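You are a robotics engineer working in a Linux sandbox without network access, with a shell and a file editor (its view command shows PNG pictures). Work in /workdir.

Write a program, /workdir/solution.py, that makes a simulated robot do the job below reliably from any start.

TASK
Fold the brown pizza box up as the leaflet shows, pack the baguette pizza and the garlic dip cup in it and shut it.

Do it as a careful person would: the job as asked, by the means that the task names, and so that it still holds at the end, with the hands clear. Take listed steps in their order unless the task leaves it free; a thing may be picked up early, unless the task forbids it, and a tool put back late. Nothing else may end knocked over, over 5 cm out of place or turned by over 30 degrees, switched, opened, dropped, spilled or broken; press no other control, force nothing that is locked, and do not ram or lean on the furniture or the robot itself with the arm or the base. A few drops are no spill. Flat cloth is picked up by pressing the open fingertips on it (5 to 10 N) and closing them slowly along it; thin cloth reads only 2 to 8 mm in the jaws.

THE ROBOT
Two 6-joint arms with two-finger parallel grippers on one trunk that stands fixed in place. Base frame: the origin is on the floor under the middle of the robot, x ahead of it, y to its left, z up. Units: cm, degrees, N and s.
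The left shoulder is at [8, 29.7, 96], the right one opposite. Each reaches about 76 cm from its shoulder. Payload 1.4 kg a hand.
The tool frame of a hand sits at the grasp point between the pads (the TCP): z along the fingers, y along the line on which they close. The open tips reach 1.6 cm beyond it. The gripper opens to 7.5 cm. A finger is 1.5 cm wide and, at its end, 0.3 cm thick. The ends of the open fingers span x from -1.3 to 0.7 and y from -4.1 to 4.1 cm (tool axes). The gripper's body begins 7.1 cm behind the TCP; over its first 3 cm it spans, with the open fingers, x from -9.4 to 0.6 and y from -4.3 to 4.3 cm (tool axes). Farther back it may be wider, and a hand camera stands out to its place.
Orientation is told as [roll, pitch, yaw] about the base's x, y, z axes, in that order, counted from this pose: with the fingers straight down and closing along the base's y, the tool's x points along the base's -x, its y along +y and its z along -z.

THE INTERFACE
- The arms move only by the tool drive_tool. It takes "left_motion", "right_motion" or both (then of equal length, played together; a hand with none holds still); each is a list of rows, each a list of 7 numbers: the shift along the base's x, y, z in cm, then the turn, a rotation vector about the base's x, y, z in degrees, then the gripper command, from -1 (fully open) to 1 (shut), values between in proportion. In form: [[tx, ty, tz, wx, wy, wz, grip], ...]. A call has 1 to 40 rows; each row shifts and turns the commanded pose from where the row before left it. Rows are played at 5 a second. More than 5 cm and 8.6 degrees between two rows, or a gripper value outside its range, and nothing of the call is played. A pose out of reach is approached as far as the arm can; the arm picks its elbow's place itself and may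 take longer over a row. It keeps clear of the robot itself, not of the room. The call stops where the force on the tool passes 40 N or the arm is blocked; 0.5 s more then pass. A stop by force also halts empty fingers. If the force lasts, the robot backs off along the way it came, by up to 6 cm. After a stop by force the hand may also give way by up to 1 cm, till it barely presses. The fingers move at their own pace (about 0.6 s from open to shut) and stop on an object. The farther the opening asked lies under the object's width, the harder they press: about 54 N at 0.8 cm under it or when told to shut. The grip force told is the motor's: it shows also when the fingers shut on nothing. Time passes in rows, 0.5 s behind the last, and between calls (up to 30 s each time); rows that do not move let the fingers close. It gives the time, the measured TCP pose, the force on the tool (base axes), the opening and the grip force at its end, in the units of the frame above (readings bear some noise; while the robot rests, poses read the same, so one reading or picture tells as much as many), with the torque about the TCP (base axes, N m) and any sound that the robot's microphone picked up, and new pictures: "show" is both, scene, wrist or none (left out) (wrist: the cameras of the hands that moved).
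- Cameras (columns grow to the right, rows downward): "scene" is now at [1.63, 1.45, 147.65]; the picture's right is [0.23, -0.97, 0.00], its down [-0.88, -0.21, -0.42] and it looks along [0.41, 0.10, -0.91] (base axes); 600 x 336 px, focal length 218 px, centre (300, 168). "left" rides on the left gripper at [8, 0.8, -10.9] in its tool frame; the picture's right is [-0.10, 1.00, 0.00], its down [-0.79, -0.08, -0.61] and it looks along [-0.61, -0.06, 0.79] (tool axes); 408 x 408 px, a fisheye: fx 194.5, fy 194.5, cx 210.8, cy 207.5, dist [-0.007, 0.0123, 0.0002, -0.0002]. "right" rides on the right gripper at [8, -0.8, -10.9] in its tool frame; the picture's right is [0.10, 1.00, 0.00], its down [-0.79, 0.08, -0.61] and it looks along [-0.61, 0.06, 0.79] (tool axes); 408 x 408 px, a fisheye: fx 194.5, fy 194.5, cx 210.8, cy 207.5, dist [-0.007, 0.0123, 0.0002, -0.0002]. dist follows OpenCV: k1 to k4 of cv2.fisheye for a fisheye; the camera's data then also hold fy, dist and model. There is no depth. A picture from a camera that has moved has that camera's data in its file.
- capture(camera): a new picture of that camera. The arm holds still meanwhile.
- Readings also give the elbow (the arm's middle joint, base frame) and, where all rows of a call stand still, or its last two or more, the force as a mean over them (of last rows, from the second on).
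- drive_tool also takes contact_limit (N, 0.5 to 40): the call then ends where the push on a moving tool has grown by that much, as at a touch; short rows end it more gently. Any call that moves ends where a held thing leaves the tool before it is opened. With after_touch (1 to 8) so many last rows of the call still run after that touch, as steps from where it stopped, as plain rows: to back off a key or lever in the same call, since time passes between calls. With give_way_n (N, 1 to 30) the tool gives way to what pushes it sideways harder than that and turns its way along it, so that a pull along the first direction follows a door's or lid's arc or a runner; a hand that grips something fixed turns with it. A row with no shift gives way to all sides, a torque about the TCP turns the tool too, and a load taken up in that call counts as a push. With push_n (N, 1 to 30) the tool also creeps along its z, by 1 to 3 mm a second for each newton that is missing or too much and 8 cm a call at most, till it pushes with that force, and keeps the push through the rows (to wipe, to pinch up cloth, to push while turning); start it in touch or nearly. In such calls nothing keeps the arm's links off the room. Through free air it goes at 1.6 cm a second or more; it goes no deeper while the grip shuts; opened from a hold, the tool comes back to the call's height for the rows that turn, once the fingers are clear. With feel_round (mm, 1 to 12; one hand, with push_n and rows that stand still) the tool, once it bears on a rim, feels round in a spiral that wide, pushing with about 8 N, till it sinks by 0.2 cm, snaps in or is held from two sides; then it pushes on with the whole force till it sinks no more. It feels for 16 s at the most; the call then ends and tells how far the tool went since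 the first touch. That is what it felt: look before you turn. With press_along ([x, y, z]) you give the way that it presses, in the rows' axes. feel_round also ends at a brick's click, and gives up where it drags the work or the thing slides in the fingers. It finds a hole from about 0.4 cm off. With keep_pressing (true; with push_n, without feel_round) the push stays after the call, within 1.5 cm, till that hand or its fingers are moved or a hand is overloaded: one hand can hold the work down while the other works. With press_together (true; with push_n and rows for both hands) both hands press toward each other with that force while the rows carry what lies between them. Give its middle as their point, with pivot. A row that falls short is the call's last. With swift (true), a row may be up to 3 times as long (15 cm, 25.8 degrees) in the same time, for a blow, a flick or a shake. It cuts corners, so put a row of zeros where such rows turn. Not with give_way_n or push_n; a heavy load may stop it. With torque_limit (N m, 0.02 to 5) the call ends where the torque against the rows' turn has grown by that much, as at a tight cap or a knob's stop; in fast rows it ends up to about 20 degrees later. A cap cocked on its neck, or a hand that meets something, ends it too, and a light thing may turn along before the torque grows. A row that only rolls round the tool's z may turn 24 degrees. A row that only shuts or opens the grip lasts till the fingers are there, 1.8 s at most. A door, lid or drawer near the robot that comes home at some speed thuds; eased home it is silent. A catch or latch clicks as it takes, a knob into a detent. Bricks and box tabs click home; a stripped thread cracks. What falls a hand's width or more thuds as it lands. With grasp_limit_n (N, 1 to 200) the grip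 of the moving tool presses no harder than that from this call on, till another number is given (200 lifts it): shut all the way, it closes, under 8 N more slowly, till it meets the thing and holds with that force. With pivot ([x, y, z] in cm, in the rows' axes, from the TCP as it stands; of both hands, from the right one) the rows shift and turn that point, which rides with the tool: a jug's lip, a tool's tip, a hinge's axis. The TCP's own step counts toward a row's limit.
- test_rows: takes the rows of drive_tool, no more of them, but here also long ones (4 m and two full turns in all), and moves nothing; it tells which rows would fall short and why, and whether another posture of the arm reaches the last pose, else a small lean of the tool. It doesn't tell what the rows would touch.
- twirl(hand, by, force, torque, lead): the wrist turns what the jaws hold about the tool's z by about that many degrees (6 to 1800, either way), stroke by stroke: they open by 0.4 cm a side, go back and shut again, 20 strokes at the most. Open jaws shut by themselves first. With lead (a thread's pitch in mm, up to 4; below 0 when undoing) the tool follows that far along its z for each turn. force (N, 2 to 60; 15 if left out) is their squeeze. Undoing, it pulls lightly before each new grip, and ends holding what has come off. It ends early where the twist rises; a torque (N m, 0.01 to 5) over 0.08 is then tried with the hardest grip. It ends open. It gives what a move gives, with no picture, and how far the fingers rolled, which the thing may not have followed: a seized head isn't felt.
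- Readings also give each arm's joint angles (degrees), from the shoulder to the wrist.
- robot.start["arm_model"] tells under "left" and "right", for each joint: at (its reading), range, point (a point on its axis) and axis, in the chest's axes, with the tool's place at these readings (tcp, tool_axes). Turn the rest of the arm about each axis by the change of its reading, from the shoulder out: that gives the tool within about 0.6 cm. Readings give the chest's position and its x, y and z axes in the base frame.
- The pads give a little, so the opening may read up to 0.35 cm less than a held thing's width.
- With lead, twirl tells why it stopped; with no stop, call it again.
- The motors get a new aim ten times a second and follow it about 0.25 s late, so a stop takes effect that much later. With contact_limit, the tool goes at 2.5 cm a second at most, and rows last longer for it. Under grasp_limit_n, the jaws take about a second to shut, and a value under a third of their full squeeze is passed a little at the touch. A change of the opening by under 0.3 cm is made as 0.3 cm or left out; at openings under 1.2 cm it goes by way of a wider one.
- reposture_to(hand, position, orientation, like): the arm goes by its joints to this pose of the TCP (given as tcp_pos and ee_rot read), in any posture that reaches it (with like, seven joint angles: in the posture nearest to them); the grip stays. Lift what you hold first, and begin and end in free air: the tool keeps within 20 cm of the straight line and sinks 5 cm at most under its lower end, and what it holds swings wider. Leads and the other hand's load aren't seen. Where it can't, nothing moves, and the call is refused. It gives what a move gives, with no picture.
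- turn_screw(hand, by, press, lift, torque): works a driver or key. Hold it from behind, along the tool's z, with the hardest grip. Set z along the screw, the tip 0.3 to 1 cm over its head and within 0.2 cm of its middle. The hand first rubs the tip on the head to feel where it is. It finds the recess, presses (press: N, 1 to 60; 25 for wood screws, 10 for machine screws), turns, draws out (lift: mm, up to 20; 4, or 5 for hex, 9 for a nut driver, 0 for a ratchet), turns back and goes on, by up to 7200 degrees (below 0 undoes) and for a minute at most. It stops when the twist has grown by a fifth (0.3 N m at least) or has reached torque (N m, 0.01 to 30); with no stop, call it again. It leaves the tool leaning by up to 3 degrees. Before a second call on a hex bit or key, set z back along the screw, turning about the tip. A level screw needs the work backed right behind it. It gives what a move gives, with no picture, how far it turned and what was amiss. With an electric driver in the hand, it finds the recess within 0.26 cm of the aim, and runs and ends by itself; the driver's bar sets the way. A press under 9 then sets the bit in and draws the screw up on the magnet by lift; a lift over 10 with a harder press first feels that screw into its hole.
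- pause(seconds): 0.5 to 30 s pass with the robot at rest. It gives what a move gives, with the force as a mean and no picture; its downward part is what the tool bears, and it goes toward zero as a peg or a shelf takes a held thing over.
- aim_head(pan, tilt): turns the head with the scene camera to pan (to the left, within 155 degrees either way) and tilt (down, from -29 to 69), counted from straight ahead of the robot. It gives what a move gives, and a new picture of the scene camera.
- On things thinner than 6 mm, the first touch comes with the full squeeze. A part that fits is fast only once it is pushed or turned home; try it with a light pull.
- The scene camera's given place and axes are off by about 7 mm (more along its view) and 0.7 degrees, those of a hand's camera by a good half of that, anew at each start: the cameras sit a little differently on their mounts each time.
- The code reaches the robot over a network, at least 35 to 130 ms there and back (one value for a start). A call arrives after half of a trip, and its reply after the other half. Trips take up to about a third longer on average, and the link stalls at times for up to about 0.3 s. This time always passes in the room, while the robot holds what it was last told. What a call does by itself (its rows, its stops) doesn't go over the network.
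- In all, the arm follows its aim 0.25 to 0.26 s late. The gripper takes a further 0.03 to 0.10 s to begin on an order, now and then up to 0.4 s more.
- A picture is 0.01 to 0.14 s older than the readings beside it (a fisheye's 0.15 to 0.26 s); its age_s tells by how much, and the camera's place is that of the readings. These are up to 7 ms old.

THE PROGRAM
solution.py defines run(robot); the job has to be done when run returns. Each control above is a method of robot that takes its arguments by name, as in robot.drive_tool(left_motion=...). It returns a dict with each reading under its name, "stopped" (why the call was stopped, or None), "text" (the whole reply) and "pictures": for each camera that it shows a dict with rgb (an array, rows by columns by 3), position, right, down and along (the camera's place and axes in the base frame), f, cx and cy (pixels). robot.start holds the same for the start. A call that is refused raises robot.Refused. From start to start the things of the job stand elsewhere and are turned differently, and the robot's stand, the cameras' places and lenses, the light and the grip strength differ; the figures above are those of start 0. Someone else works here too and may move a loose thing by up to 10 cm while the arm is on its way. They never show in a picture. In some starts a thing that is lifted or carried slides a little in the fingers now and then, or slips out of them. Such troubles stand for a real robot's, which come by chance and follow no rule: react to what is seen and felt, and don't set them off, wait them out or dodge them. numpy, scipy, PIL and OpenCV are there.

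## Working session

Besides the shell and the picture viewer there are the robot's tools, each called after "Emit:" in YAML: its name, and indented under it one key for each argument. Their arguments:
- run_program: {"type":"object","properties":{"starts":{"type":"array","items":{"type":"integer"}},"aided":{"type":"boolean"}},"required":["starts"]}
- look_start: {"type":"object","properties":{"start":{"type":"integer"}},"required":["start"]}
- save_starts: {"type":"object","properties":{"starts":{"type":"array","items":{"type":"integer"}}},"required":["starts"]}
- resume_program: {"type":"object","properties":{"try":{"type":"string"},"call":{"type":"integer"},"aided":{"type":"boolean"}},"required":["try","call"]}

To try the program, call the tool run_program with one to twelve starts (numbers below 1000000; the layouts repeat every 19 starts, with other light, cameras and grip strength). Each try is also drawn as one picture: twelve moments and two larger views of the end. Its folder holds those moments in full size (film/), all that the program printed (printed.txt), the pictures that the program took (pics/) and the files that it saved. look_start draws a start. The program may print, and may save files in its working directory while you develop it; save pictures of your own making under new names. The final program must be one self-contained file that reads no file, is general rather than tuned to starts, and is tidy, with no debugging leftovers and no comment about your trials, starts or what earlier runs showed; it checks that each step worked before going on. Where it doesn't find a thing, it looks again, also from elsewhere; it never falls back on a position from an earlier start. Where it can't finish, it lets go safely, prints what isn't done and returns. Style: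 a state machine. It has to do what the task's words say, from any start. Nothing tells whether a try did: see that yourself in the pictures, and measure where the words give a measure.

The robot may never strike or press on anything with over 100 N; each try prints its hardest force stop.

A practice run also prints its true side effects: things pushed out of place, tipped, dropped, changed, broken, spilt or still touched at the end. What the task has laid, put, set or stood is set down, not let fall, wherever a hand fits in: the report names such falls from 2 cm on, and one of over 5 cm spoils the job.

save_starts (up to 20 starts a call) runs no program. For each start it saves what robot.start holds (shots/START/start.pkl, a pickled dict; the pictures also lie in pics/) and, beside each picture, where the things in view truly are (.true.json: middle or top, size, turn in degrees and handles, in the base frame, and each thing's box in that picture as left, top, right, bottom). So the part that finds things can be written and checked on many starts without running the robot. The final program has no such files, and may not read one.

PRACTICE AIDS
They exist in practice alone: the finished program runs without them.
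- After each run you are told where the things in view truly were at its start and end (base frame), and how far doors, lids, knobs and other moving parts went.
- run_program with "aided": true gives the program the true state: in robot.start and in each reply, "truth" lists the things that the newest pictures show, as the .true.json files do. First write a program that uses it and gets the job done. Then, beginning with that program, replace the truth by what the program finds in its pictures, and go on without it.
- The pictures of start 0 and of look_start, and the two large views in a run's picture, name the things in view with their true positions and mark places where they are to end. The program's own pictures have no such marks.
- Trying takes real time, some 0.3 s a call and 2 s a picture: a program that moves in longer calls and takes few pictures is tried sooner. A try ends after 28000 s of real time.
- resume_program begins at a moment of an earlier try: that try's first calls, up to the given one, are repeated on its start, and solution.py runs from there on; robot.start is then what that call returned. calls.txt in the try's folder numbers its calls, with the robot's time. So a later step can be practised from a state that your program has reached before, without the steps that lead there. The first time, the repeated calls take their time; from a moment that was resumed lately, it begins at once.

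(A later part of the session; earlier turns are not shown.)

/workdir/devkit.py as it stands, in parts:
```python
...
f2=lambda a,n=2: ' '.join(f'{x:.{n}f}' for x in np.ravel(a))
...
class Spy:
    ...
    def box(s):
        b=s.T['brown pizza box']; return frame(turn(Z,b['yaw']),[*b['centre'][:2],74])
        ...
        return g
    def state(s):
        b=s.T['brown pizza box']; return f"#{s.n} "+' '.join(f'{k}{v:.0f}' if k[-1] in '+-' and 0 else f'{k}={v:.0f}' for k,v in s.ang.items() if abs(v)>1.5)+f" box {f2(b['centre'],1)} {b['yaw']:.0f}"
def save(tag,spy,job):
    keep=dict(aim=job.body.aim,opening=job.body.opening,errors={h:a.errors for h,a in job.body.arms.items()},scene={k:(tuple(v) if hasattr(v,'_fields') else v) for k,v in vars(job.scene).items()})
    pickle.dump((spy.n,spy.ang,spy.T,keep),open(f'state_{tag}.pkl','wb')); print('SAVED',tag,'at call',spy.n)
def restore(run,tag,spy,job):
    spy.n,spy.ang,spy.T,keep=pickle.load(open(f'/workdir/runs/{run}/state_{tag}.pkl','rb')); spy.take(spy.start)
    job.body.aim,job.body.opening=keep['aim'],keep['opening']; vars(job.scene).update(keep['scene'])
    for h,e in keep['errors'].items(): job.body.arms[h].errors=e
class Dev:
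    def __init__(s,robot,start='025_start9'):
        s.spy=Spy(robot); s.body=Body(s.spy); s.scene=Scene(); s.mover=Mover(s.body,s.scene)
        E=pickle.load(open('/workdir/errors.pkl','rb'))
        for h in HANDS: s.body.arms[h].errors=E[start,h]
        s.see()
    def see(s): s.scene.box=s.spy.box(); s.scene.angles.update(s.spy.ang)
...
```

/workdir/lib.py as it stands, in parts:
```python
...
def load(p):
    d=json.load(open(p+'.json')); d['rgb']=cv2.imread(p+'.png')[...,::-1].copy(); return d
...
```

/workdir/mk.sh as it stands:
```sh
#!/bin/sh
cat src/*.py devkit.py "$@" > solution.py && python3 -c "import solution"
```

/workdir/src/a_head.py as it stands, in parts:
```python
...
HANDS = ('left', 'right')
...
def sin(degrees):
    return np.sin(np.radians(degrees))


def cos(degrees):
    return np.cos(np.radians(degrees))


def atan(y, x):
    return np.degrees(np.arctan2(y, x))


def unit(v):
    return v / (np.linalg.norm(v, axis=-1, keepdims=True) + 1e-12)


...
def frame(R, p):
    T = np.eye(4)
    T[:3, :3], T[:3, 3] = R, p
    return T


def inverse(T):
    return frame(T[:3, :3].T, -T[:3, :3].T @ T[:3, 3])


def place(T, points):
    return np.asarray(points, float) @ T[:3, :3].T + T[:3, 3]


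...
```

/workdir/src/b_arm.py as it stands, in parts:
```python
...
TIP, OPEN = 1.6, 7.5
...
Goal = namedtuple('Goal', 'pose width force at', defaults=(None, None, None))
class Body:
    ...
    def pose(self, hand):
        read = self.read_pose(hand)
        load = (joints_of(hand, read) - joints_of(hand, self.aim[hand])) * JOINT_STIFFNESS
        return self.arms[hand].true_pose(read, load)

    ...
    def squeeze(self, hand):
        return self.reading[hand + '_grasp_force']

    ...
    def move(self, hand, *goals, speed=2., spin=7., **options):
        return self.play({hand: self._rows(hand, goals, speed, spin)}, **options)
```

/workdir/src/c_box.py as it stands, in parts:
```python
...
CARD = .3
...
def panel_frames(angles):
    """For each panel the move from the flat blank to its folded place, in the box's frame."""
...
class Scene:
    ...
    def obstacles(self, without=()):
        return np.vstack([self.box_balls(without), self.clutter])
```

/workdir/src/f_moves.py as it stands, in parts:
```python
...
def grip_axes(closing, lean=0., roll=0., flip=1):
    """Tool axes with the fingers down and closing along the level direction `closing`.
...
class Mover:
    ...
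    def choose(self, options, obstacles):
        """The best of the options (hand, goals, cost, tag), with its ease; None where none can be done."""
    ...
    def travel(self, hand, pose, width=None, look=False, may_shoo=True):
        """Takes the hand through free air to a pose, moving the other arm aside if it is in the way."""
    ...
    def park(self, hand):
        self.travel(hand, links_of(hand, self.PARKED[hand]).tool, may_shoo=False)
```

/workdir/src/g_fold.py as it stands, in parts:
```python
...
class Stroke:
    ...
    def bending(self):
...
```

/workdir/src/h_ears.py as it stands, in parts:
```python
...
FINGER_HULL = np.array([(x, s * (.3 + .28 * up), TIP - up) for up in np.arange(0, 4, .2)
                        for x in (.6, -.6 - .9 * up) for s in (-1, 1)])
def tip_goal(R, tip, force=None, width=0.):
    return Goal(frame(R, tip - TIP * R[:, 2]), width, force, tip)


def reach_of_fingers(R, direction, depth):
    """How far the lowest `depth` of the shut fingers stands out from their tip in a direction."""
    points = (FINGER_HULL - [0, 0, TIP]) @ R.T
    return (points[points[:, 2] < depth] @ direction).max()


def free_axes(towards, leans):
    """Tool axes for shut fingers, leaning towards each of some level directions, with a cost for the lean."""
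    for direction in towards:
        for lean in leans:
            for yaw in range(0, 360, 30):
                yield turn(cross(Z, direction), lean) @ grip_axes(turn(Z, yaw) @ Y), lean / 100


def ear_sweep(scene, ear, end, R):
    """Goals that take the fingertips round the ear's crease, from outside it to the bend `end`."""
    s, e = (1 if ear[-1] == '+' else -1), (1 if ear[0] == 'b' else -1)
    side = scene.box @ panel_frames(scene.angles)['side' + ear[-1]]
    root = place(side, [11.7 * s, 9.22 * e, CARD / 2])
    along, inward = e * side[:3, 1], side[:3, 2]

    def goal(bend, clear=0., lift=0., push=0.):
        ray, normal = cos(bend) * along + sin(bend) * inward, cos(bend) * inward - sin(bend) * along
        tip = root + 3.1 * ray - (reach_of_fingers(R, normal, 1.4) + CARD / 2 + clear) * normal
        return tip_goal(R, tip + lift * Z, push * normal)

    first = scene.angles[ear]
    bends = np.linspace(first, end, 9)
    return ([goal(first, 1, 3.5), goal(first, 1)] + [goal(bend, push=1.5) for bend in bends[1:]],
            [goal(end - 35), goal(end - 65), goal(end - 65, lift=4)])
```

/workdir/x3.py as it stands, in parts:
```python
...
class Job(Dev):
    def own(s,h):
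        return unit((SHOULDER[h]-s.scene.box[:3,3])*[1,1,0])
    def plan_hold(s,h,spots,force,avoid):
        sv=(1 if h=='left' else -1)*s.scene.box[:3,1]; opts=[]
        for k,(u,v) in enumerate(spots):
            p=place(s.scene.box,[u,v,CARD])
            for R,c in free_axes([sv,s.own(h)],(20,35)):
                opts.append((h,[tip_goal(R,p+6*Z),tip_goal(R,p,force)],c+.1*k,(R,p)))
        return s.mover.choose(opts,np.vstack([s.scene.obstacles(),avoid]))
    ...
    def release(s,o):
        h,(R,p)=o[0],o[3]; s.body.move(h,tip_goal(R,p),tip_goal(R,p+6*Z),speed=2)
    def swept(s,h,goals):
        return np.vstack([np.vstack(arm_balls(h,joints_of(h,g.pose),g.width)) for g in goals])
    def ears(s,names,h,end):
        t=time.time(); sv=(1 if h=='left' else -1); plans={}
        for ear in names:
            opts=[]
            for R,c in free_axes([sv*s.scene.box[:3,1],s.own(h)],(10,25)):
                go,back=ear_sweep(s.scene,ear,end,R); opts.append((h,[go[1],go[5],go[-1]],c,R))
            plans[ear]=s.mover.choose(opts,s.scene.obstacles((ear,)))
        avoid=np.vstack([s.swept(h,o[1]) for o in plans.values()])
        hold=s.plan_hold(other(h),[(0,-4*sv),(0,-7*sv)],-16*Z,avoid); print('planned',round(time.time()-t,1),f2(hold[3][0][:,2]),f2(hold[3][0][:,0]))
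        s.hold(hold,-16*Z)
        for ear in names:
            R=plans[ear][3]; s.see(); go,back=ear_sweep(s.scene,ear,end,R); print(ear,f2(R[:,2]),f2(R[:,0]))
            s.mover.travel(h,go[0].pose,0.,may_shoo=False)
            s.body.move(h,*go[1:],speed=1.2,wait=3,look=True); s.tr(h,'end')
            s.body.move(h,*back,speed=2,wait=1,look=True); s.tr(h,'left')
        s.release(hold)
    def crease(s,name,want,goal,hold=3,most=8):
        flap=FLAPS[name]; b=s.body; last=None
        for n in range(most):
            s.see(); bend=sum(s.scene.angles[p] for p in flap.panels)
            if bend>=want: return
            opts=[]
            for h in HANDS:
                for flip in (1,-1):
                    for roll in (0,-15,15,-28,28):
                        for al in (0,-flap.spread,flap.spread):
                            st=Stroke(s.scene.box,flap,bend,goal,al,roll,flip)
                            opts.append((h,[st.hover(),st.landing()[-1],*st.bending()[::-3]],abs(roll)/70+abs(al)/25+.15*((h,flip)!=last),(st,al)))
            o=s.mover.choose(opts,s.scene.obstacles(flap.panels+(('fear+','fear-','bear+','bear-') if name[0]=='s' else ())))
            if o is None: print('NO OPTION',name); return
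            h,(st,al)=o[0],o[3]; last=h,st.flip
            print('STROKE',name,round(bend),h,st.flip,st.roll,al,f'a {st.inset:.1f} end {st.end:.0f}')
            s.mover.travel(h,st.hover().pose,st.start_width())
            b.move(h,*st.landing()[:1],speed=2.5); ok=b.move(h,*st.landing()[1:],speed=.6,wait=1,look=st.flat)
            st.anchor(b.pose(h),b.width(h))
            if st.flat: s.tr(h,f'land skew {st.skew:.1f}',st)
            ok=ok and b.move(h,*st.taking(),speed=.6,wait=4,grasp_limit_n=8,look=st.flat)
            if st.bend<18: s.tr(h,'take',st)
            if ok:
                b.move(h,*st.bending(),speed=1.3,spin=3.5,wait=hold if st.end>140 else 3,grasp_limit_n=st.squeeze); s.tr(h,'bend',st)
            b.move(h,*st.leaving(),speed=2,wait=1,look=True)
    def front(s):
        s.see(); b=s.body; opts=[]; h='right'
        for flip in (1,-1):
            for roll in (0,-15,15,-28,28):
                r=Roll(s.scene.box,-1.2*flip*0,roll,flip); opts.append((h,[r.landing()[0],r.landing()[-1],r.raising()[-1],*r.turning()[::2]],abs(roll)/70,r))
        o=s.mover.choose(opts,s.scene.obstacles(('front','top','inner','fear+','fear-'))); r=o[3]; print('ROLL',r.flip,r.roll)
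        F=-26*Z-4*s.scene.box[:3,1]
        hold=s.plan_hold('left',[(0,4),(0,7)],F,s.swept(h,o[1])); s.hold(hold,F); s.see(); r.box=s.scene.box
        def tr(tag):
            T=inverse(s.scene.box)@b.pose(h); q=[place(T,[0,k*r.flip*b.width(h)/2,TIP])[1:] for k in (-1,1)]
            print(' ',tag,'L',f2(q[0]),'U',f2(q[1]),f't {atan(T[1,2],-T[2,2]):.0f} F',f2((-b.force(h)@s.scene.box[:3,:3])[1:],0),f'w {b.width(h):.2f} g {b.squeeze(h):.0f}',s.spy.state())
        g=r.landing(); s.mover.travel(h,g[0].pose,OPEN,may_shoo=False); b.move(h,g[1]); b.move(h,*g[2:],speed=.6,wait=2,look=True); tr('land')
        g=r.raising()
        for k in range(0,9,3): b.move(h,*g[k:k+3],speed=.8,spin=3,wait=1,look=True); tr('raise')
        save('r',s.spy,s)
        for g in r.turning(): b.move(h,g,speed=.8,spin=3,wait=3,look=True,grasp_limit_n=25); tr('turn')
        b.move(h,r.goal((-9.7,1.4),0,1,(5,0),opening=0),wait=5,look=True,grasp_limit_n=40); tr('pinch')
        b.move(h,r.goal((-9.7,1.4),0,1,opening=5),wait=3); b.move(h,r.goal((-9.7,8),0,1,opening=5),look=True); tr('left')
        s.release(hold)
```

Emit:
resume_program:
  try: "028_start9"
  call: 94
  aided: true

```text
start 9: the program ran to its end; ended at 390 s after 31 calls; force stops 0; side effects: none; picture: runs/030_start9/film.png
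truly, at the start (base frame, cm): brown pizza box middle [43.5, 11.6, 74.1], turned -3.0 degrees; baguette pizza middle [38.4, -13.2, 75.3], turned -17.0 degrees; brown pizza box inside top [43.5, 11.7, 74.3], turned -3.0 degrees; garlic dip cup middle [60.5, -10.7, 75.4], turned 27.0 degrees; brown pizza box left front ear middle [31.8, 0.2, 74.1], turned to -0.0 degrees (shut 90.0, open 0.0); brown pizza box inner wall middle [42.8, -5.1, 74.1], turned to 0.0 degrees (shut 90.0, open 0.0); brown pizza box wall top middle [42.9, -2.6, 74.1], turned to 0.0 degrees (shut 90.0, open 0.0); brown pizza box left side middle [32.3, 12.1, 74.1], turned to 0.0 degrees (shut 90.0, open 0.0); brown pizza box front wall middle [43.0, -0.1, 74.1], turned to -0.0 degrees (shut 90.0, open 0.0); brown pizza box left back ear middle [32.9, 23.7, 74.1], turned to 0.0 degrees (shut 90.0, open 0.0); brown pizza box back wall middle [44.1, 23.3, 74.1], turned to -0.0 degrees (shut 90.0, open 0.0); brown pizza box left lid wing middle [34.4, 35.2, 74.1], turned to 0.0 degrees (shut 90.0, open 0.0); brown pizza box right front ear middle [54.2, -0.9, 74.1], turned to -0.0 degrees (shut 90.0, open 0.0); brown pizza box lid middle [44.6, 34.5, 74.1], turned to 0.0 degrees (shut 90.0, open 0.0); brown pizza box right side middle [54.7, 11.0, 74.1], turned to 0.0 degrees (shut 90.0, open 0.0); brown pizza box right back ear middle [55.3, 22.7, 74.1], turned to 0.0 degrees (shut 90.0, open 0.0)
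truly, at the end (base frame, cm): brown pizza box middle [37.1, 12.8, 74.2], turned -4.0 degrees; baguette pizza middle [38.4, -13.2, 75.3], turned -17.0 degrees; brown pizza box inside top [37.1, 13.0, 74.3], turned -4.0 degrees; garlic dip cup middle [60.5, -10.7, 75.4], turned 27.0 degrees; brown pizza box inner wall middle [35.9, -3.7, 75.0], turned to 4.1 degrees (shut 90.0, open 0.0); brown pizza box wall top middle [36.1, -1.4, 74.2], turned to 15.0 degrees (shut 90.0, open 0.0); brown pizza box front wall middle [36.2, 1.1, 74.1], turned to 0.0 degrees (shut 90.0, open 0.0); brown pizza box left front ear middle [29.0, 3.6, 77.2], turned to 77.8 degrees (shut 90.0, open 0.0); brown pizza box right front ear middle [43.5, 2.5, 77.0], turned to 77.3 degrees (shut 90.0, open 0.0); brown pizza box left side middle [27.2, 13.5, 76.1], turned to 67.2 degrees (shut 90.0, open 0.0); brown pizza box right side middle [46.8, 12.1, 76.2], turned to 72.7 degrees (shut 90.0, open 0.0); brown pizza box left back ear middle [30.1, 22.9, 77.1], turned to 82.3 degrees (shut 90.0, open 0.0); brown pizza box right back ear middle [45.1, 21.8, 76.9], turned to 82.6 degrees (shut 90.0, open 0.0); brown pizza box back wall middle [37.9, 24.5, 74.2], turned to -0.0 degrees (shut 90.0, open 0.0); brown pizza box left lid wing middle [28.5, 36.7, 74.2], turned to 0.0 degrees (shut 90.0, open 0.0); brown pizza box lid flap middle [39.5, 46.4, 74.2], turned to -0.0 degrees (shut 90.0, open 0.0)
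truly, parts that move: brown pizza box left front ear turns from 90 (shut) to 0 (open) degrees: -0 at the start, -0.6 to 147.9 on the way, 77.8 at the end; brown pizza box inner wall turns from 90 (shut) to 0 (open) degrees: 0 at the start, 0 to 17.9 on the way, 4.1 at the end; brown pizza box wall top turns from 90 (shut) to 0 (open) degrees: 0 at the start, 0 to 36.8 on the way, 15 at the end; brown pizza box left side turns from 90 (shut) to 0 (open) degrees: 0 at the start, 0 to 77.3 on the way, 67.2 at the end; brown pizza box front wall turns from 90 (shut) to 0 (open) degrees: -0 at the start, -0.1 to 0.1 on the way, 0 at the end; brown pizza box left back ear turns from 90 (shut) to 0 (open) degrees: 0 at the start, -0.6 to 158.1 on the way, 82.3 at the end; brown pizza box back wall turns from 90 (shut) to 0 (open) degrees: -0 at the start, -0 to -0 on the way, -0 at the end; brown pizza box left lid wing turns from 90 (shut) to 0 (open) degrees: 0 at the start, 0 to 0 on the way, 0 at the end
STROKE inner 0 right -1 15 0 a 2.2 end 60
  land skew -0.5 in -2.56 0.47 out 4.84 0.11 t -3 F 3 -19 w 7.41 g 0 #98 fear-=78 side-=67 bear-=82 fear+=77 side+=73 bear+=83 box 37.1 13.1 74.1 -4
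  take in -2.56 0.42 out 3.99 0.11 t -3 F -1 -21 w 6.56 g 5 #99 fear-=78 side-=67 bear-=82 fear+=77 side+=73 bear+=83 box 37.1 12.9 74.2 -4
  bend in -1.93 0.31 out 3.21 2.78 t 25 F -5 -24 w 5.70 g 8 #100 fear-=78 inner=15 top=23 side-=67 bear-=82 fear+=77 side+=73 bear+=83 box 37.1 12.8 74.2 -4
STROKE inner 6 right -1 15 0 a 2.6 end 60
  take in -2.80 0.39 out 3.54 0.29 t -1 F -3 -20 w 6.34 g 11 #105 fear-=78 top=6 side-=67 bear-=82 fear+=77 side+=73 bear+=83 box 37.1 12.8 74.2 -4
  bend in -1.95 0.31 out 2.81 2.89 t 28 F -5 -24 w 5.41 g 7 #106 fear-=78 inner=16 top=28 side-=67 bear-=82 fear+=77 side+=73 bear+=83 box 37.1 12.8 74.2 -4
STROKE inner 10 right -1 15 0 a 2.6 end 60
  take in -3.41 0.42 out 3.41 0.34 t -1 F -3 -22 w 6.82 g 12 #111 fear-=78 inner=2 top=9 side-=67 bear-=82 fear+=77 side+=73 bear+=83 box 37.1 12.8 74.2 -4
  bend in -2.29 0.33 out 2.57 3.00 t 29 F -4 -24 w 5.54 g 7 #112 fear-=78 inner=18 top=34 side-=67 bear-=82 fear+=77 side+=73 bear+=83 box 37.1 12.8 74.2 -4
STROKE inner 15 right -1 15 0 a 2.7 end 60
  take in -3.39 0.40 out 3.30 0.33 t -1 F -3 -22 w 6.69 g 10 #117 fear-=78 inner=4 top=12 side-=67 bear-=82 fear+=77 side+=73 bear+=83 box 37.1 12.8 74.2 -4
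  bend in -2.85 0.30 out 2.46 2.76 t 25 F -4 -25 w 5.85 g 8 #118 fear-=78 inner=18 top=37 side-=67 bear-=82 fear+=77 side+=73 bear+=83 box 37.1 12.8 74.2 -4
STROKE inner 18 right -1 15 0 a 2.8 end 60
  take in -3.36 0.40 out 3.35 0.36 t -0 F -3 -21 w 6.71 g 10 #123 fear-=78 inner=4 top=14 side-=67 bear-=82 fear+=77 side+=73 bear+=83 box 37.1 12.8 74.2 -4
  bend in -3.09 0.36 out 2.38 2.68 t 23 F -4 -25 w 5.94 g 7 #124 fear-=78 inner=18 top=36 side-=67 bear-=82 fear+=77 side+=73 bear+=83 box 37.1 12.8 74.2 -4
SAVED a at call 125
SAVED b at call 125
#125 fear-=78 inner=4 top=15 side-=67 bear-=82 fear+=77 side+=73 bear+=83 box 37.1 12.8 74.2 -4
```

```bash
cd /workdir && ls runs/030_start9/pics/*.png | head -20; cat crop.py; python3 crop.py right 0 400 3 2 110 130 310 330 | tail -2
```

```text
runs/030_start9/pics/134_right.png
runs/030_start9/pics/135_right.png
runs/030_start9/pics/137_right.png
runs/030_start9/pics/144_right.png
runs/030_start9/pics/152_right.png
runs/030_start9/pics/159_right.png
runs/030_start9/pics/165_right.png
import sys,glob,cv2,numpy as np,os
# crop.py cam first last cols scale [x0 y0 x1 y1]  (last run; picture turned 180)
run=sorted(glob.glob('runs/*'))[-1]; cam=sys.argv[1]; a,b,cols=map(int,sys.argv[2:5]); s=float(sys.argv[5]); c=list(map(int,sys.argv[6:10])) or [100,160,310,290]
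ims=[]
for f in sorted(glob.glob(f'{run}/pics/*{cam}.png'))[a:b]:
    im=cv2.imread(f)
    if cam!='scene': im=cv2.rotate(im,cv2.ROTATE_180)
    im=im[c[1]:c[3],c[0]:c[2]]; im=np.clip(im*(225/np.percentile(im,98)),0,255).astype(np.uint8)
    im=cv2.resize(im,None,fx=s,fy=s,interpolation=cv2.INTER_CUBIC); cv2.putText(im,os.path.basename(f)[:3],(4,16),0,.55,(0,255,255),2); ims.append(im)
while len(ims)%cols: ims.append(ims[0]*0)
cv2.imwrite('view/a.png',np.vstack([np.hstack(ims[i:i+cols]) for i in range(0,len(ims),cols)]))
```

View /workdir/view/a.png

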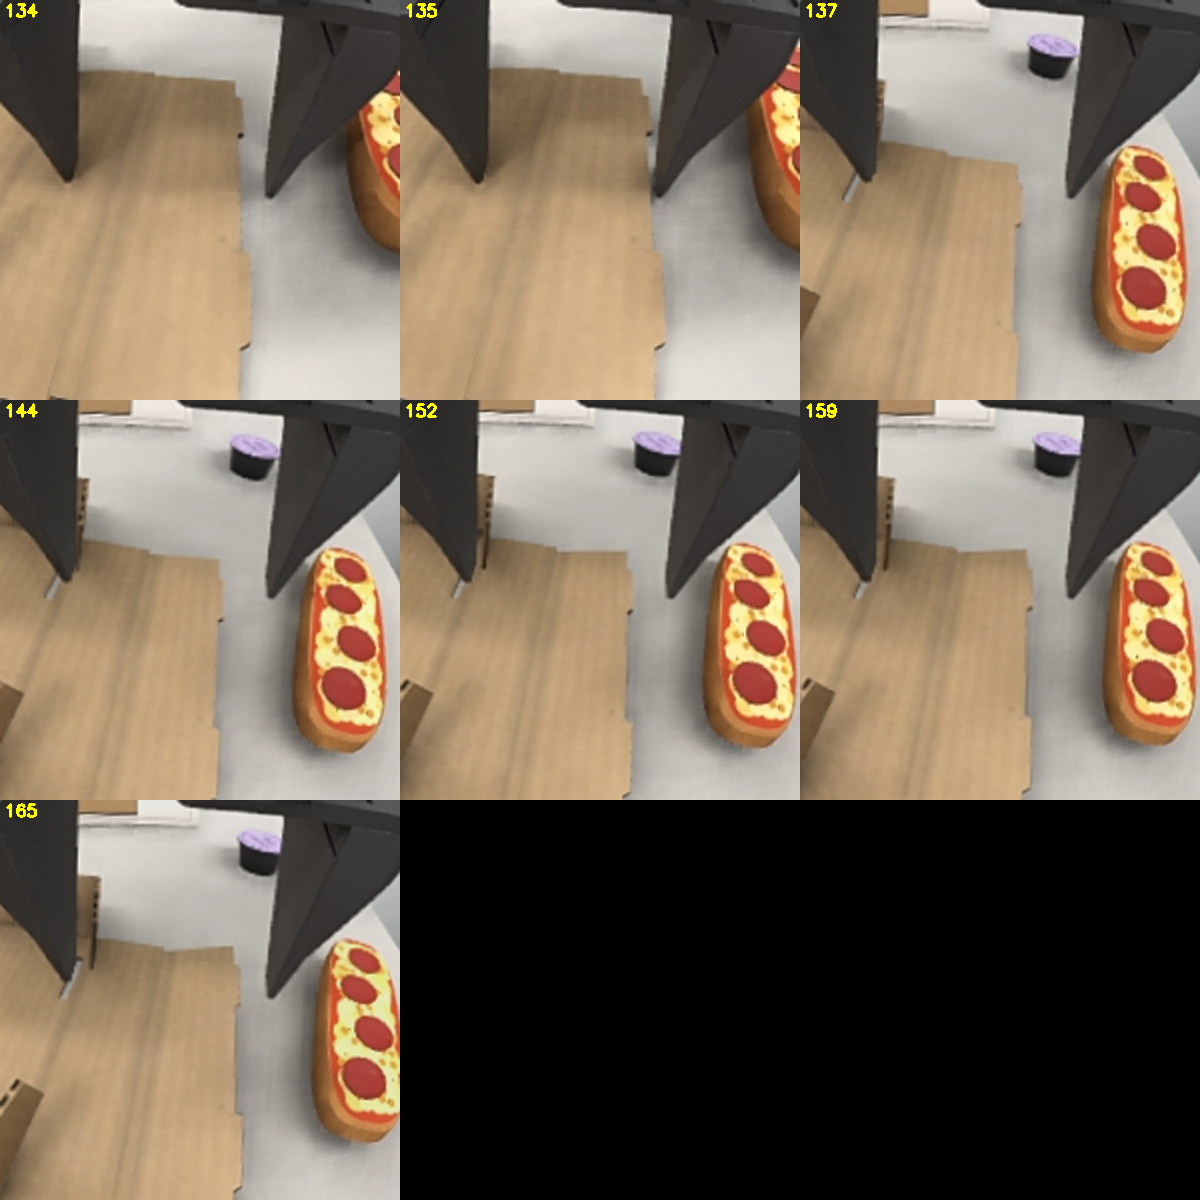

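```bash
cd /workdir
cat > src/i_front.py <<'E'

# ---------------------------------------------------------------- the front wall

class Roll:
    """One hand raises the front wall and rolls the inner wall over it.

    Shut fingers slip under the inner wall's lifted edge and sweep it up. The jaws then open, so
    that one finger backs the front wall while the other turns the inner wall down and presses it home.
    """

    def __init__(self, box, roll, flip):
        self.box, self.roll, self.flip = box, roll, flip

    def goal(self, tip, lean, width=0., force=(0, 0), opening=None):
        """The inner fingertip at (v, z) = `tip`, the hand leaning outwards."""
        R = grip_axes(self.box[:3, 1], -lean, self.roll, self.flip)
        at = place(self.box, [0, *tip])
        return Goal(frame(R, at - self.flip * R[:, 1] * width / 2 - TIP * R[:, 2]), width if opening is None else opening,
                    self.box[:3, :3] @ [0, *force], at)

    @staticmethod
    def on_inner_wall(front, over, off):
        """A point `off` outside the inner wall, and the way to push there."""
        top = min(.6 * over, 90)
        point = np.array([-9.55, CARD / 2])
        for length, bend in ((4.32, front), (.68, front + top), (2.9, front + over)):
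            point = point + length * np.array([-cos(bend), sin(bend)])
        push = np.array([sin(front + over), cos(front + over)])
        return point - off * push, push

    def landing(self):
        return [self.goal((-20.2, height), 45) for height in (7, 1.3)] + [self.goal((-19.8, .3), 45), self.goal((-17.7, .3), 45, force=(2, 0))]

    def raising(self):
        goals = []
        for front in np.linspace(5, 90, 9):
            tip, push = self.on_inner_wall(front, 25, .3 + max(0, 45 - front) / 50)
            goals.append(self.goal(tip, 45, force=3.5 * push))
        return goals

    def turning(self):
        goals = []
        for over, lean, width in ((25, 45, 1.5), (30, 43, 3), (45, 38, 4.4), (65, 30, 4.6), (90, 20, 4.5), (115, 9, 4.1),
                                  (135, 2, 3.3), (155, -2, 2.4), (170, -2, 1.7)):
            tip, push = self.on_inner_wall(90, over, .25)
            held = np.clip((over - 90) / 30, 0, 1)
            force = min(8.5, over / 6) * push
            goals.append(self.goal(tip, lean, width, (force[0] * (1 - held) + 4 * held, force[1])))
        return goals
E
python3 - <<'E'
s=open('/workdir/x3.py').read()
a=s.index("    def front(s):")
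s=s[:a]+'''    def front(s):
        s.see(); b=s.body; opts=[]; h='right'
        for flip in (1,-1):
            for roll in (0,-15,15,-28,28):
                r=Roll(s.scene.box,roll,flip); opts.append((h,[r.landing()[0],r.landing()[-1],r.raising()[-1],*r.turning()[::2]],abs(roll)/70,r))
        o=s.mover.choose(opts,s.scene.obstacles(('front','top','inner','fear+','fear-'))); r=o[3]; print('ROLL',r.flip,r.roll)
        F=-26*Z-4*s.scene.box[:3,1]
        hold=s.plan_hold('left',[(0,4),(0,7)],F,s.swept(h,o[1])); s.hold(hold,F); s.see(); r.box=s.scene.box
        def tr(tag):
            T=inverse(s.scene.box)@b.pose(h); q=[place(T,[0,k*r.flip*b.width(h)/2,TIP])[1:] for k in (-1,1)]
            print(' ',tag,'L',f2(q[0],1),'U',f2(q[1],1),f't {atan(T[1,2],-T[2,2]):.0f} F',f2((-b.force(h)@s.scene.box[:3,:3])[1:],0),f'w {b.width(h):.2f} g {b.squeeze(h):.0f}',s.spy.state('front top inner fear- fear+ side- side+'))
        g=r.landing(); s.mover.travel(h,g[0].pose,0.,may_shoo=False); b.move(h,g[1]); b.move(h,*g[2:],speed=.7,wait=2,look=True); tr('land')
        g=r.raising()
        for k in range(0,9,3): b.move(h,*g[k:k+3],speed=1,spin=3,wait=1,look=k==6); tr('raise')
        g=r.turning()
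        for a,e in ((0,3),(3,4),(4,5),(5,6),(6,7),(7,8),(8,9)): b.move(h,*g[a:e],speed=.8,spin=3,wait=2,look=e in (4,6,9),grasp_limit_n=25); tr('turn')
        b.move(h,r.goal((-8.7,1.6),0,1,(3,0),opening=0),wait=5,look=True,grasp_limit_n=40); tr('pinch')
        b.move(h,r.goal((-8.7,1.6),0,1,opening=5),wait=3); b.move(h,r.goal((-8.7,8),0,1,opening=5),look=True); tr('left')
        s.release(hold)
'''
open('/workdir/x3.py','w').write(s)
s=open('/workdir/devkit.py').read()
s=s.replace("""    def state(s):
        b=s.T['brown pizza box']; return f"#{s.n} "+' '.join(f'{k}{v:.0f}' if k[-1] in '+-' and 0 else f'{k}={v:.0f}' for k,v in s.ang.items() if abs(v)>1.5)+f" box {f2(b['centre'],1)} {b['yaw']:.0f}\"""","""    def state(s,keys=None):
        b=s.T['brown pizza box']; old=getattr(s,'old',{}) if 'old' in vars(s) else {}; s.old=dict(s.ang)
        keys=keys.split() if keys else [k for k,v in s.ang.items() if abs(v-old.get(k,0))>.9]
        return f"#{s.n} "+' '.join(f'{k}={s.ang[k]:.0f}' for k in keys)+(f" z {b['centre'][2]:.1f}" if b['centre'][2]>74.25 else '')""")
open('/workdir/devkit.py','w').write(s)
E
cat > r.py <<'E'
def run(robot):
    j=Job(robot); restore('030_start9','a',j.spy,j); j.see()
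    j.mover.park('right'); j.front()
    save('b',j.spy,j); print(j.spy.state())
E
./mk.sh x3.py r.py
```

```text
(no output)
```

Emit:
resume_program:
  try: "030_start9"
  call: 125
  aided: true

```text
start 9: the program ran to its end; ended at 441 s after 21 calls; force stops 0; side effects: pizza box inner is still touched; picture: runs/031_start9/film.png
truly, at the start (base frame, cm): brown pizza box middle [43.5, 11.6, 74.1], turned -3.0 degrees; baguette pizza middle [38.4, -13.2, 75.3], turned -17.0 degrees; brown pizza box inside top [43.5, 11.7, 74.3], turned -3.0 degrees; garlic dip cup middle [60.5, -10.7, 75.4], turned 27.0 degrees; brown pizza box left front ear middle [31.8, 0.2, 74.1], turned to -0.0 degrees (shut 90.0, open 0.0); brown pizza box inner wall middle [42.8, -5.1, 74.1], turned to 0.0 degrees (shut 90.0, open 0.0); brown pizza box wall top middle [42.9, -2.6, 74.1], turned to 0.0 degrees (shut 90.0, open 0.0); brown pizza box left side middle [32.3, 12.1, 74.1], turned to 0.0 degrees (shut 90.0, open 0.0); brown pizza box front wall middle [43.0, -0.1, 74.1], turned to -0.0 degrees (shut 90.0, open 0.0); brown pizza box left back ear middle [32.9, 23.7, 74.1], turned to 0.0 degrees (shut 90.0, open 0.0); brown pizza box back wall middle [44.1, 23.3, 74.1], turned to -0.0 degrees (shut 90.0, open 0.0); brown pizza box left lid wing middle [34.4, 35.2, 74.1], turned to 0.0 degrees (shut 90.0, open 0.0); brown pizza box right front ear middle [54.2, -0.9, 74.1], turned to -0.0 degrees (shut 90.0, open 0.0); brown pizza box lid middle [44.6, 34.5, 74.1], turned to 0.0 degrees (shut 90.0, open 0.0); brown pizza box right side middle [54.7, 11.0, 74.1], turned to 0.0 degrees (shut 90.0, open 0.0); brown pizza box right back ear middle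 [55.3, 22.7, 74.1], turned to 0.0 degrees (shut 90.0, open 0.0)
truly, at the end (base frame, cm): brown pizza box middle [37.2, 14.7, 74.1], turned -4.0 degrees; baguette pizza middle [38.4, -12.9, 75.3], turned -16.0 degrees; brown pizza box inside top [37.2, 14.9, 74.3], turned -4.0 degrees; brown pizza box inner wall middle [36.3, 1.3, 79.9], turned to 6.4 degrees (shut 90.0, open 0.0); brown pizza box wall top middle [36.3, 2.1, 77.6], turned to 18.3 degrees (shut 90.0, open 0.0); brown pizza box front wall middle [36.4, 3.7, 75.7], turned to 47.1 degrees (shut 90.0, open 0.0); brown pizza box left front ear middle [29.1, 5.5, 77.2], turned to 77.8 degrees (shut 90.0, open 0.0); brown pizza box right front ear middle [43.7, 4.6, 77.0], turned to 80.3 degrees (shut 90.0, open 0.0); brown pizza box left back ear middle [30.2, 24.8, 77.1], turned to 82.2 degrees (shut 90.0, open 0.0); brown pizza box left side middle [27.3, 15.4, 76.1], turned to 67.2 degrees (shut 90.0, open 0.0); brown pizza box right back ear middle [45.3, 23.7, 76.9], turned to 82.6 degrees (shut 90.0, open 0.0); brown pizza box right side middle [46.9, 14.1, 76.2], turned to 71.9 degrees (shut 90.0, open 0.0); brown pizza box back wall middle [38.0, 26.4, 74.1], turned to -0.0 degrees (shut 90.0, open 0.0); brown pizza box lid middle [38.8, 37.6, 74.2], turned to 0.0 degrees (shut 90.0, open 0.0); brown pizza box left lid wing middle [28.6, 38.6, 74.2], turned to 0.0 degrees (shut 90.0, open 0.0); brown pizza box right lid wing middle [49.0, 37.2, 74.2], turned to 0.0 degrees (shut 90.0, open 0.0)
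truly, parts that move: brown pizza box left front ear turns from 90 (shut) to 0 (open) degrees: -0 at the start, -0 to 86.9 on the way, 77.8 at the end; brown pizza box inner wall turns from 90 (shut) to 0 (open) degrees: 0 at the start, -1 to 17.9 on the way, 6.4 at the end; brown pizza box wall top turns from 90 (shut) to 0 (open) degrees: 0 at the start, 0 to 36.8 on the way, 18.3 at the end; brown pizza box left side turns from 90 (shut) to 0 (open) degrees: 0 at the start, 0 to 67.2 on the way, 67.2 at the end; brown pizza box front wall turns from 90 (shut) to 0 (open) degrees: -0 at the start, -0.1 to 81.9 on the way, 47.1 at the end; brown pizza box left back ear turns from 90 (shut) to 0 (open) degrees: 0 at the start, 0 to 82.4 on the way, 82.2 at the end; brown pizza box back wall turns from 90 (shut) to 0 (open) degrees: -0 at the start, -0 to -0 on the way, -0 at the end; brown pizza box left lid wing turns from 90 (shut) to 0 (open) degrees: 0 at the start, 0 to 0 on the way, 0 at the end
ROLL 1 0
  hold tip 0.4 3.8 0.6 F 0 -2 -24 w 0.00 g 0 #129 fear-=78 inner=4 top=15 side-=67 bear-=82 fear+=77 side+=73 bear+=83
  land L -17.4 0.6 U -17.4 0.6 t 46 F 2 -0 w 0.00 g 0 #132 front=0 top=16 inner=5 fear-=78 fear+=77 side-=67 side+=73
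  raise L -15.8 4.5 U -15.8 4.5 t 46 F 1 3 w 0.00 g 0 #133 front=19 top=27 inner=10 fear-=78 fear+=77 side-=67 side+=73
  raise L -12.4 7.3 U -12.4 7.3 t 46 F 2 1 w 0.00 g 0 #134 front=51 top=28 inner=11 fear-=78 fear+=77 side-=67 side+=73
  raise L -8.0 8.2 U -8.0 8.2 t 46 F 2 -1 w 0.00 g 0 #135 front=82 top=28 inner=11 fear-=87 fear+=87 side-=67 side+=72
  turn L -10.3 5.2 U -6.9 7.9 t 39 F 3 -6 w 4.36 g 0 #136 front=75 top=19 inner=6 fear-=83 fear+=84 side-=67 side+=72
  turn L -12.0 1.6 U -7.8 3.6 t 25 F -0 1 w 4.66 g 0 #137 front=40 top=17 inner=6 fear-=78 fear+=80 side-=67 side+=72
  turn L -13.7 0.6 U -9.2 1.6 t 12 F 1 -0 w 4.66 g 0 #138 front=40 top=17 inner=6 fear-=78 fear+=80 side-=67 side+=72
  turn L -11.6 1.0 U -7.3 1.4 t 6 F 2 -2 w 4.27 g 1 #139 front=55 top=19 inner=7 fear-=78 fear+=80 side-=67 side+=72
  turn L -10.6 1.6 U -7.2 1.6 t -0 F 4 -4 w 3.43 g 10 #140 front=72 top=13 inner=1 fear-=81 fear+=83 side-=67 side+=72
  turn L -10.4 1.7 U -7.0 1.6 t -3 F 3 -2 w 3.41 g 25 #141 front=78 top=10 inner=-1 fear-=84 fear+=85 side-=67 side+=72
  turn L -10.4 1.8 U -7.0 1.6 t -2 F 3 -2 w 3.39 g 24 #142 front=79 top=9 inner=-1 fear-=84 fear+=85 side-=67 side+=72
  pinch L -10.5 1.7 U -7.1 1.7 t -0 F 2 -0 w 3.37 g 41 #143 front=76 top=9 inner=-1 fear-=83 fear+=84 side-=67 side+=72
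  left L -11.9 7.5 U -7.0 7.4 t -1 F -0 1 w 4.97 g 1 #145 front=61 top=19 inner=6 fear-=78 fear+=80 side-=67 side+=72
  #146 box moved 0.1 1.9 0.0
SAVED b at call 146
#146 front=47
```

```bash
cd /workdir && python3 - <<'E'
s=open('/workdir/src/i_front.py').read()
s=s.replace("def on_inner_wall(front, over, off):","def on_inner_wall(front, over, off, radius=2.2):").replace("(2.9, front + over)","(radius, front + over)").replace("min(.6 * over, 90)","min(.65 * over, 90)")
s=s.replace("""            tip, push = self.on_inner_wall(front, 25, .3 + max(0, 45 - front) / 50)
            goals.append(self.goal(tip, 45, force=3.5 * push))""","""            tip, push = self.on_inner_wall(front, 38, .3 + max(0, 45 - front) / 40, np.interp(front, [5, 50], [2.8, 2.1]))
            goals.append(self.goal(tip, 45, np.interp(front, [25, 70], [0, 4.4]), 4 * push))""")
s=s.replace("((25, 45, 1.5), (30, 43, 3), (45, 38, 4.4), (65, 30, 4.6), (90, 20, 4.5), (115, 9, 4.1),\n                                  (135, 2, 3.3), (155, -2, 2.4), (170, -2, 1.7))","((45, 44, 4.4), (55, 41, 4.3), (65, 37, 4.2), (78, 32, 4.1), (95, 24, 3.9), (115, 13, 3.5),\n                                  (135, 4, 2.9), (155, -2, 2.2), (170, -2, 1.6))")
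s=s.replace("force = min(8.5, over / 6) * push","force = min(9, over / 7) * push").replace("self.on_inner_wall(90, over, .25)","self.on_inner_wall(90, over, .25, np.interp(over, [78, 135], [2.1, 2.7]))")
open('/workdir/src/i_front.py','w').write(s)
E
./mk.sh x3.py r.py
```

```text
(no output)
```

Emit:
resume_program:
  try: "030_start9"
  call: 125
  aided: true

```text
start 9: the program ran to its end; ended at 441 s after 21 calls; force stops 0; side effects: pizza box inner is still touched; picture: runs/032_start9/film.png
truly, at the start (base frame, cm): brown pizza box middle [43.5, 11.6, 74.1], turned -3.0 degrees; baguette pizza middle [38.4, -13.2, 75.3], turned -17.0 degrees; brown pizza box inside top [43.5, 11.7, 74.3], turned -3.0 degrees; garlic dip cup middle [60.5, -10.7, 75.4], turned 27.0 degrees; brown pizza box left front ear middle [31.8, 0.2, 74.1], turned to -0.0 degrees (shut 90.0, open 0.0); brown pizza box inner wall middle [42.8, -5.1, 74.1], turned to 0.0 degrees (shut 90.0, open 0.0); brown pizza box wall top middle [42.9, -2.6, 74.1], turned to 0.0 degrees (shut 90.0, open 0.0); brown pizza box left side middle [32.3, 12.1, 74.1], turned to 0.0 degrees (shut 90.0, open 0.0); brown pizza box front wall middle [43.0, -0.1, 74.1], turned to -0.0 degrees (shut 90.0, open 0.0); brown pizza box left back ear middle [32.9, 23.7, 74.1], turned to 0.0 degrees (shut 90.0, open 0.0); brown pizza box back wall middle [44.1, 23.3, 74.1], turned to -0.0 degrees (shut 90.0, open 0.0); brown pizza box left lid wing middle [34.4, 35.2, 74.1], turned to 0.0 degrees (shut 90.0, open 0.0); brown pizza box right front ear middle [54.2, -0.9, 74.1], turned to -0.0 degrees (shut 90.0, open 0.0); brown pizza box lid middle [44.6, 34.5, 74.1], turned to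 0.0 degrees (shut 90.0, open 0.0); brown pizza box right side middle [54.7, 11.0, 74.1], turned to 0.0 degrees (shut 90.0, open 0.0); brown pizza box right back ear middle [55.3, 22.7, 74.1], turned to 0.0 degrees (shut 90.0, open 0.0)
truly, at the end (base frame, cm): brown pizza box middle [37.4, 16.5, 74.2], turned -4.0 degrees; baguette pizza middle [38.4, -13.0, 75.3], turned -16.0 degrees; brown pizza box inside top [37.4, 16.7, 74.3], turned -4.0 degrees; brown pizza box inner wall middle [36.6, 5.6, 80.8], turned to 6.7 degrees (shut 90.0, open 0.0); brown pizza box wall top middle [36.6, 5.1, 78.4], turned to 31.1 degrees (shut 90.0, open 0.0); brown pizza box front wall middle [36.6, 6.0, 76.1], turned to 64.0 degrees (shut 90.0, open 0.0); brown pizza box left front ear middle [29.6, 7.4, 77.0], turned to 80.3 degrees (shut 90.0, open 0.0); brown pizza box left side middle [27.7, 17.2, 76.2], turned to 73.7 degrees (shut 90.0, open 0.0); brown pizza box right side middle [47.0, 15.8, 76.2], turned to 74.0 degrees (shut 90.0, open 0.0); brown pizza box left back ear middle [30.7, 26.5, 76.9], turned to 82.2 degrees (shut 90.0, open 0.0); brown pizza box right back ear middle [45.3, 25.5, 76.9], turned to 82.5 degrees (shut 90.0, open 0.0); brown pizza box back wall middle [38.2, 28.2, 74.1], turned to -0.0 degrees (shut 90.0, open 0.0); brown pizza box lid middle [39.0, 39.4, 74.2], turned to 0.0 degrees (shut 90.0, open 0.0); brown pizza box left lid wing middle [28.7, 40.4, 74.2], turned to 0.0 degrees (shut 90.0, open 0.0); brown pizza box right lid wing middle [49.2, 39.0, 74.2], turned to 0.0 degrees (shut 90.0, open 0.0); brown pizza box lid flap middle [39.7, 50.1, 74.1], turned to -0.0 degrees (shut 90.0, open 0.0)
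truly, parts that move: brown pizza box left front ear turns from 90 (shut) to 0 (open) degrees: -0 at the start, -0 to 131.2 on the way, 80.3 at the end; brown pizza box inner wall turns from 90 (shut) to 0 (open) degrees: 0 at the start, 0 to 16.1 on the way, 6.7 at the end; brown pizza box wall top turns from 90 (shut) to 0 (open) degrees: 0 at the start, 0 to 54.6 on the way, 31.1 at the end; brown pizza box left side turns from 90 (shut) to 0 (open) degrees: 0 at the start, 0 to 74.8 on the way, 73.7 at the end; brown pizza box front wall turns from 90 (shut) to 0 (open) degrees: -0 at the start, -0 to 98.6 on the way, 64 at the end; brown pizza box left back ear turns from 90 (shut) to 0 (open) degrees: 0 at the start, 0 to 82.3 on the way, 82.2 at the end; brown pizza box back wall turns from 90 (shut) to 0 (open) degrees: -0 at the start, -0 to -0 on the way, -0 at the end; brown pizza box left lid wing turns from 90 (shut) to 0 (open) degrees: 0 at the start, 0 to 0 on the way, 0 at the end
ROLL 1 0
  hold tip 0.2 3.8 0.5 F -1 -1 -24 w 0.00 g 0 #129 fear-=78 inner=4 top=15 side-=67 bear-=82 fear+=77 side+=73 bear+=83
  land L -17.4 0.6 U -17.4 0.6 t 46 F 3 -0 w 0.00 g 0 #132 front=0 top=16 inner=5 fear-=78 fear+=77 side-=67 side+=73
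  raise L -15.3 4.6 U -15.3 4.6 t 46 F 2 3 w 0.00 g 0 #133 front=22 top=29 inner=11 fear-=78 fear+=77 side-=67 side+=73
  raise L -13.8 4.5 U -11.5 6.8 t 46 F 3 -0 w 3.21 g 0 #134 front=57 top=30 inner=12 fear-=78 fear+=77 side-=67 side+=73
  raise L -11.1 3.9 U -8.1 7.0 t 45 F 2 -2 w 4.31 g 0 #135 front=87 top=28 inner=12 fear-=94 fear+=77 side-=67 side+=72
  turn L -9.9 3.6 U -6.4 6.3 t 38 F 0 -7 w 4.36 g 1 #136 front=97 top=37 inner=15 fear-=114 fear+=77 side-=70 side+=71
  turn L -9.8 3.8 U -6.4 6.1 t 34 F 1 -8 w 4.09 g 2 #137 front=98 top=40 inner=15 fear-=117 fear+=117 side-=70 side+=70
  turn L -9.6 4.2 U -6.1 5.9 t 26 F 1 -10 w 3.83 g 2 #138 front=98 top=45 inner=16 fear-=121 fear+=122 side-=72 side+=71
  turn L -9.5 4.6 U -6.1 5.6 t 15 F 5 -12 w 3.52 g 0 #139 front=98 top=49 inner=16 fear-=126 fear+=127 side-=73 side+=72
  turn L -9.0 5.1 U -6.1 5.5 t 7 F 6 -13 w 2.88 g 0 #140 front=99 top=50 inner=16 fear-=127 fear+=128 side-=74 side+=73
  turn L -8.2 5.4 U -6.1 5.5 t 2 F 4 -12 w 2.09 g 0 #141 front=98 top=52 inner=16 fear-=128 fear+=129 side-=74 side+=73
  turn L -7.6 5.4 U -6.1 5.5 t 3 F 3 -12 w 1.56 g 0 #142 front=98 top=52 inner=16 fear-=129 fear+=129 side-=74 side+=74
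  pinch L -6.1 5.4 U -6.1 5.4 t 7 F 1 -11 w 0.00 g 32 #143 front=98 top=54 inner=16 fear-=130 fear+=129 side-=74 side+=74
  left L -12.3 7.4 U -7.3 7.3 t -1 F 1 0 w 5.04 g 0 #145 front=90 top=37 inner=8 fear-=98 fear+=129 side-=74 side+=74
  #146 box moved 0.3 3.7 0.0
SAVED b at call 146
#146 fear-=80 inner=7 top=31 front=64
```

```bash
cd /workdir
python3 - <<'E'
s=open('/workdir/src/h_ears.py').read()
a=s.index('def reach_of_fingers'); b=s.index('def free_axes')
s=s[:a]+'''def touch_of_fingers(R, direction, depth):
    """How far the lowest `depth` of the shut fingers stands out from their tip in a direction, and at which height."""
    points = (FINGER_HULL - [0, 0, TIP]) @ R.T
    points = points[points[:, 2] < depth]
    first = points[np.argmax(points @ direction - .03 * points[:, 2])]
    return first @ direction, first[2]


'''+s[b:]
a=s.index('def ear_sweep')
s=s[:a]+'''class EarSweep:
    """Shut fingertips take an ear round its crease. They push low, so that the soft side stays upright."""

    def __init__(self, scene, ear, end, R):
        s, e = (1 if ear[-1] == '+' else -1), (1 if ear[0] == 'b' else -1)
        side = scene.box @ panel_frames(scene.angles)['side' + ear[-1]]
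        self.root = place(side, [10.3 * s, 9.22 * e, CARD / 2])
        self.along, self.inward = e * side[:3, 1], side[:3, 2]
        self.first, self.end, self.R = scene.angles[ear], end, R

    def normal(self, bend):
        return cos(bend) * self.inward - sin(bend) * self.along

    def goal(self, bend, clear=0., lift=0., push=0.):
        normal = self.normal(bend)
        stand_off = touch_of_fingers(self.R, normal, 2.8)[0] + CARD / 2 + clear
        tip = self.root + 3.5 * (cos(bend) * self.along + sin(bend) * self.inward) - stand_off * normal
        return tip_goal(self.R, tip + lift * Z, push * normal)

    def tilting(self):
        """The height over the tips at which the fingers meet the ear, weighted by the harm that it does."""
        return sum(weight * touch_of_fingers(self.R, self.normal(bend), 2.8)[1]
                   for bend, weight in ((0, .3), (30, .3), (60, .15), (self.end, .25)))

    def going(self):
        return [self.goal(self.first, 1.1, 4.5), self.goal(self.first, 1.1)] + [
            self.goal(bend, push=1.2) for bend in np.linspace(self.first, self.end, 9)[1:]]

    def leaving(self):
        return [self.goal(self.end - 35), self.goal(self.end - 75, .4), self.goal(self.end - 75, .4, 5)]
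'''
open('/workdir/src/h_ears.py','w').write(s)
s=open('/workdir/x3.py').read()
s=s.replace("""            for R,c in free_axes([sv*s.scene.box[:3,1],s.own(h)],(10,25)):
                go,back=ear_sweep(s.scene,ear,end,R); opts.append((h,[go[1],go[5],go[-1]],c,R))""","""            su=(1 if ear[-1]=='+' else -1)*s.scene.box[:3,0]; vv=sv*s.scene.box[:3,1]
            for R,c in free_axes([vv,unit(vv+su),s.own(h)],(10,20,30)):
                e=EarSweep(s.scene,ear,end,R); go=e.going(); opts.append((h,[go[1],go[5],go[-1]],c+e.tilting()/3,R))""")
s=s.replace("go,back=ear_sweep(s.scene,ear,end,R); print(ear,f2(R[:,2]),f2(R[:,0]))","e=EarSweep(s.scene,ear,end,R); go,back=e.going(),e.leaving(); print(ear,f2(R[:,2]),f2(R[:,0]),'tilting',f2(e.tilting()))")
s=s.replace("""            s.body.move(h,*go[1:],speed=1.2,wait=3,look=True); s.tr(h,'end')
            s.body.move(h,*back,speed=2,wait=1,look=True); s.tr(h,'left')""","""            s.body.move(h,*go[1:5],speed=1.2); s.tr(h,'mid')
            s.body.move(h,*go[5:],speed=1.2,wait=3); s.tr(h,'end')
            s.body.move(h,*back,speed=2,wait=1,look=True); s.tr(h,'left')""")
s=s.replace("            if ok:\n                b.move(h,*st.bending()","            if st.bend<30 and b.squeeze(h)>4: st.inset=b.width(h)+.1-st.length*cos(st.bend); st.tip=place(b.pose(h),[0,-st.flip*b.width(h)/2,TIP])\n            if ok:\n                b.move(h,*st.bending()")
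s=s.replace("wait=1,look=st.flat)","wait=1)").replace(",look=st.flat)",")").replace("            if st.flat: s.tr(h,f'land skew {st.skew:.1f}',st)\n","").replace("if st.bend<18: s.tr(h,'take',st)","if st.flat: s.tr(h,'take',st)")
open('/workdir/x3.py','w').write(s)
s=open('/workdir/devkit.py').read()
s=s.replace("        for h in HANDS: s.body.arms[h].errors=E[start,h]","        if robot.start['t']==0 and s.spy.box()[1,3]<10: start=[k[0] for k in E if '14' in k[0]][0]\n        for h in HANDS: s.body.arms[h].errors=E[start,h]")
open('/workdir/devkit.py','w').write(s)
import pickle; print(pickle.load(open('/workdir/errors.pkl','rb')).keys())
E
cat > r.py <<'E'
def run(robot):
    j=Job(robot)
    j.crease('side-',84,162,30); j.crease('side+',84,162,30); save('a',j.spy,j)
    j.mover.park('left')
    j.ears(('fear-','fear+'),'right',145)
    j.mover.park('right');j.mover.park('left')
    j.ears(('bear-','bear+'),'left',155); j.mover.park('left')
    j.crease('inner',13,165,3,4); j.mover.park('right'); save('b',j.spy,j); print(j.spy.state('side- side+ fear- fear+ bear- bear+ top inner'))
E
./mk.sh x3.py r.py
```

```text
dict_keys([('025_start9', 'left'), ('025_start9', 'right'), ('025_start14', 'left'), ('025_start14', 'right')])
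```

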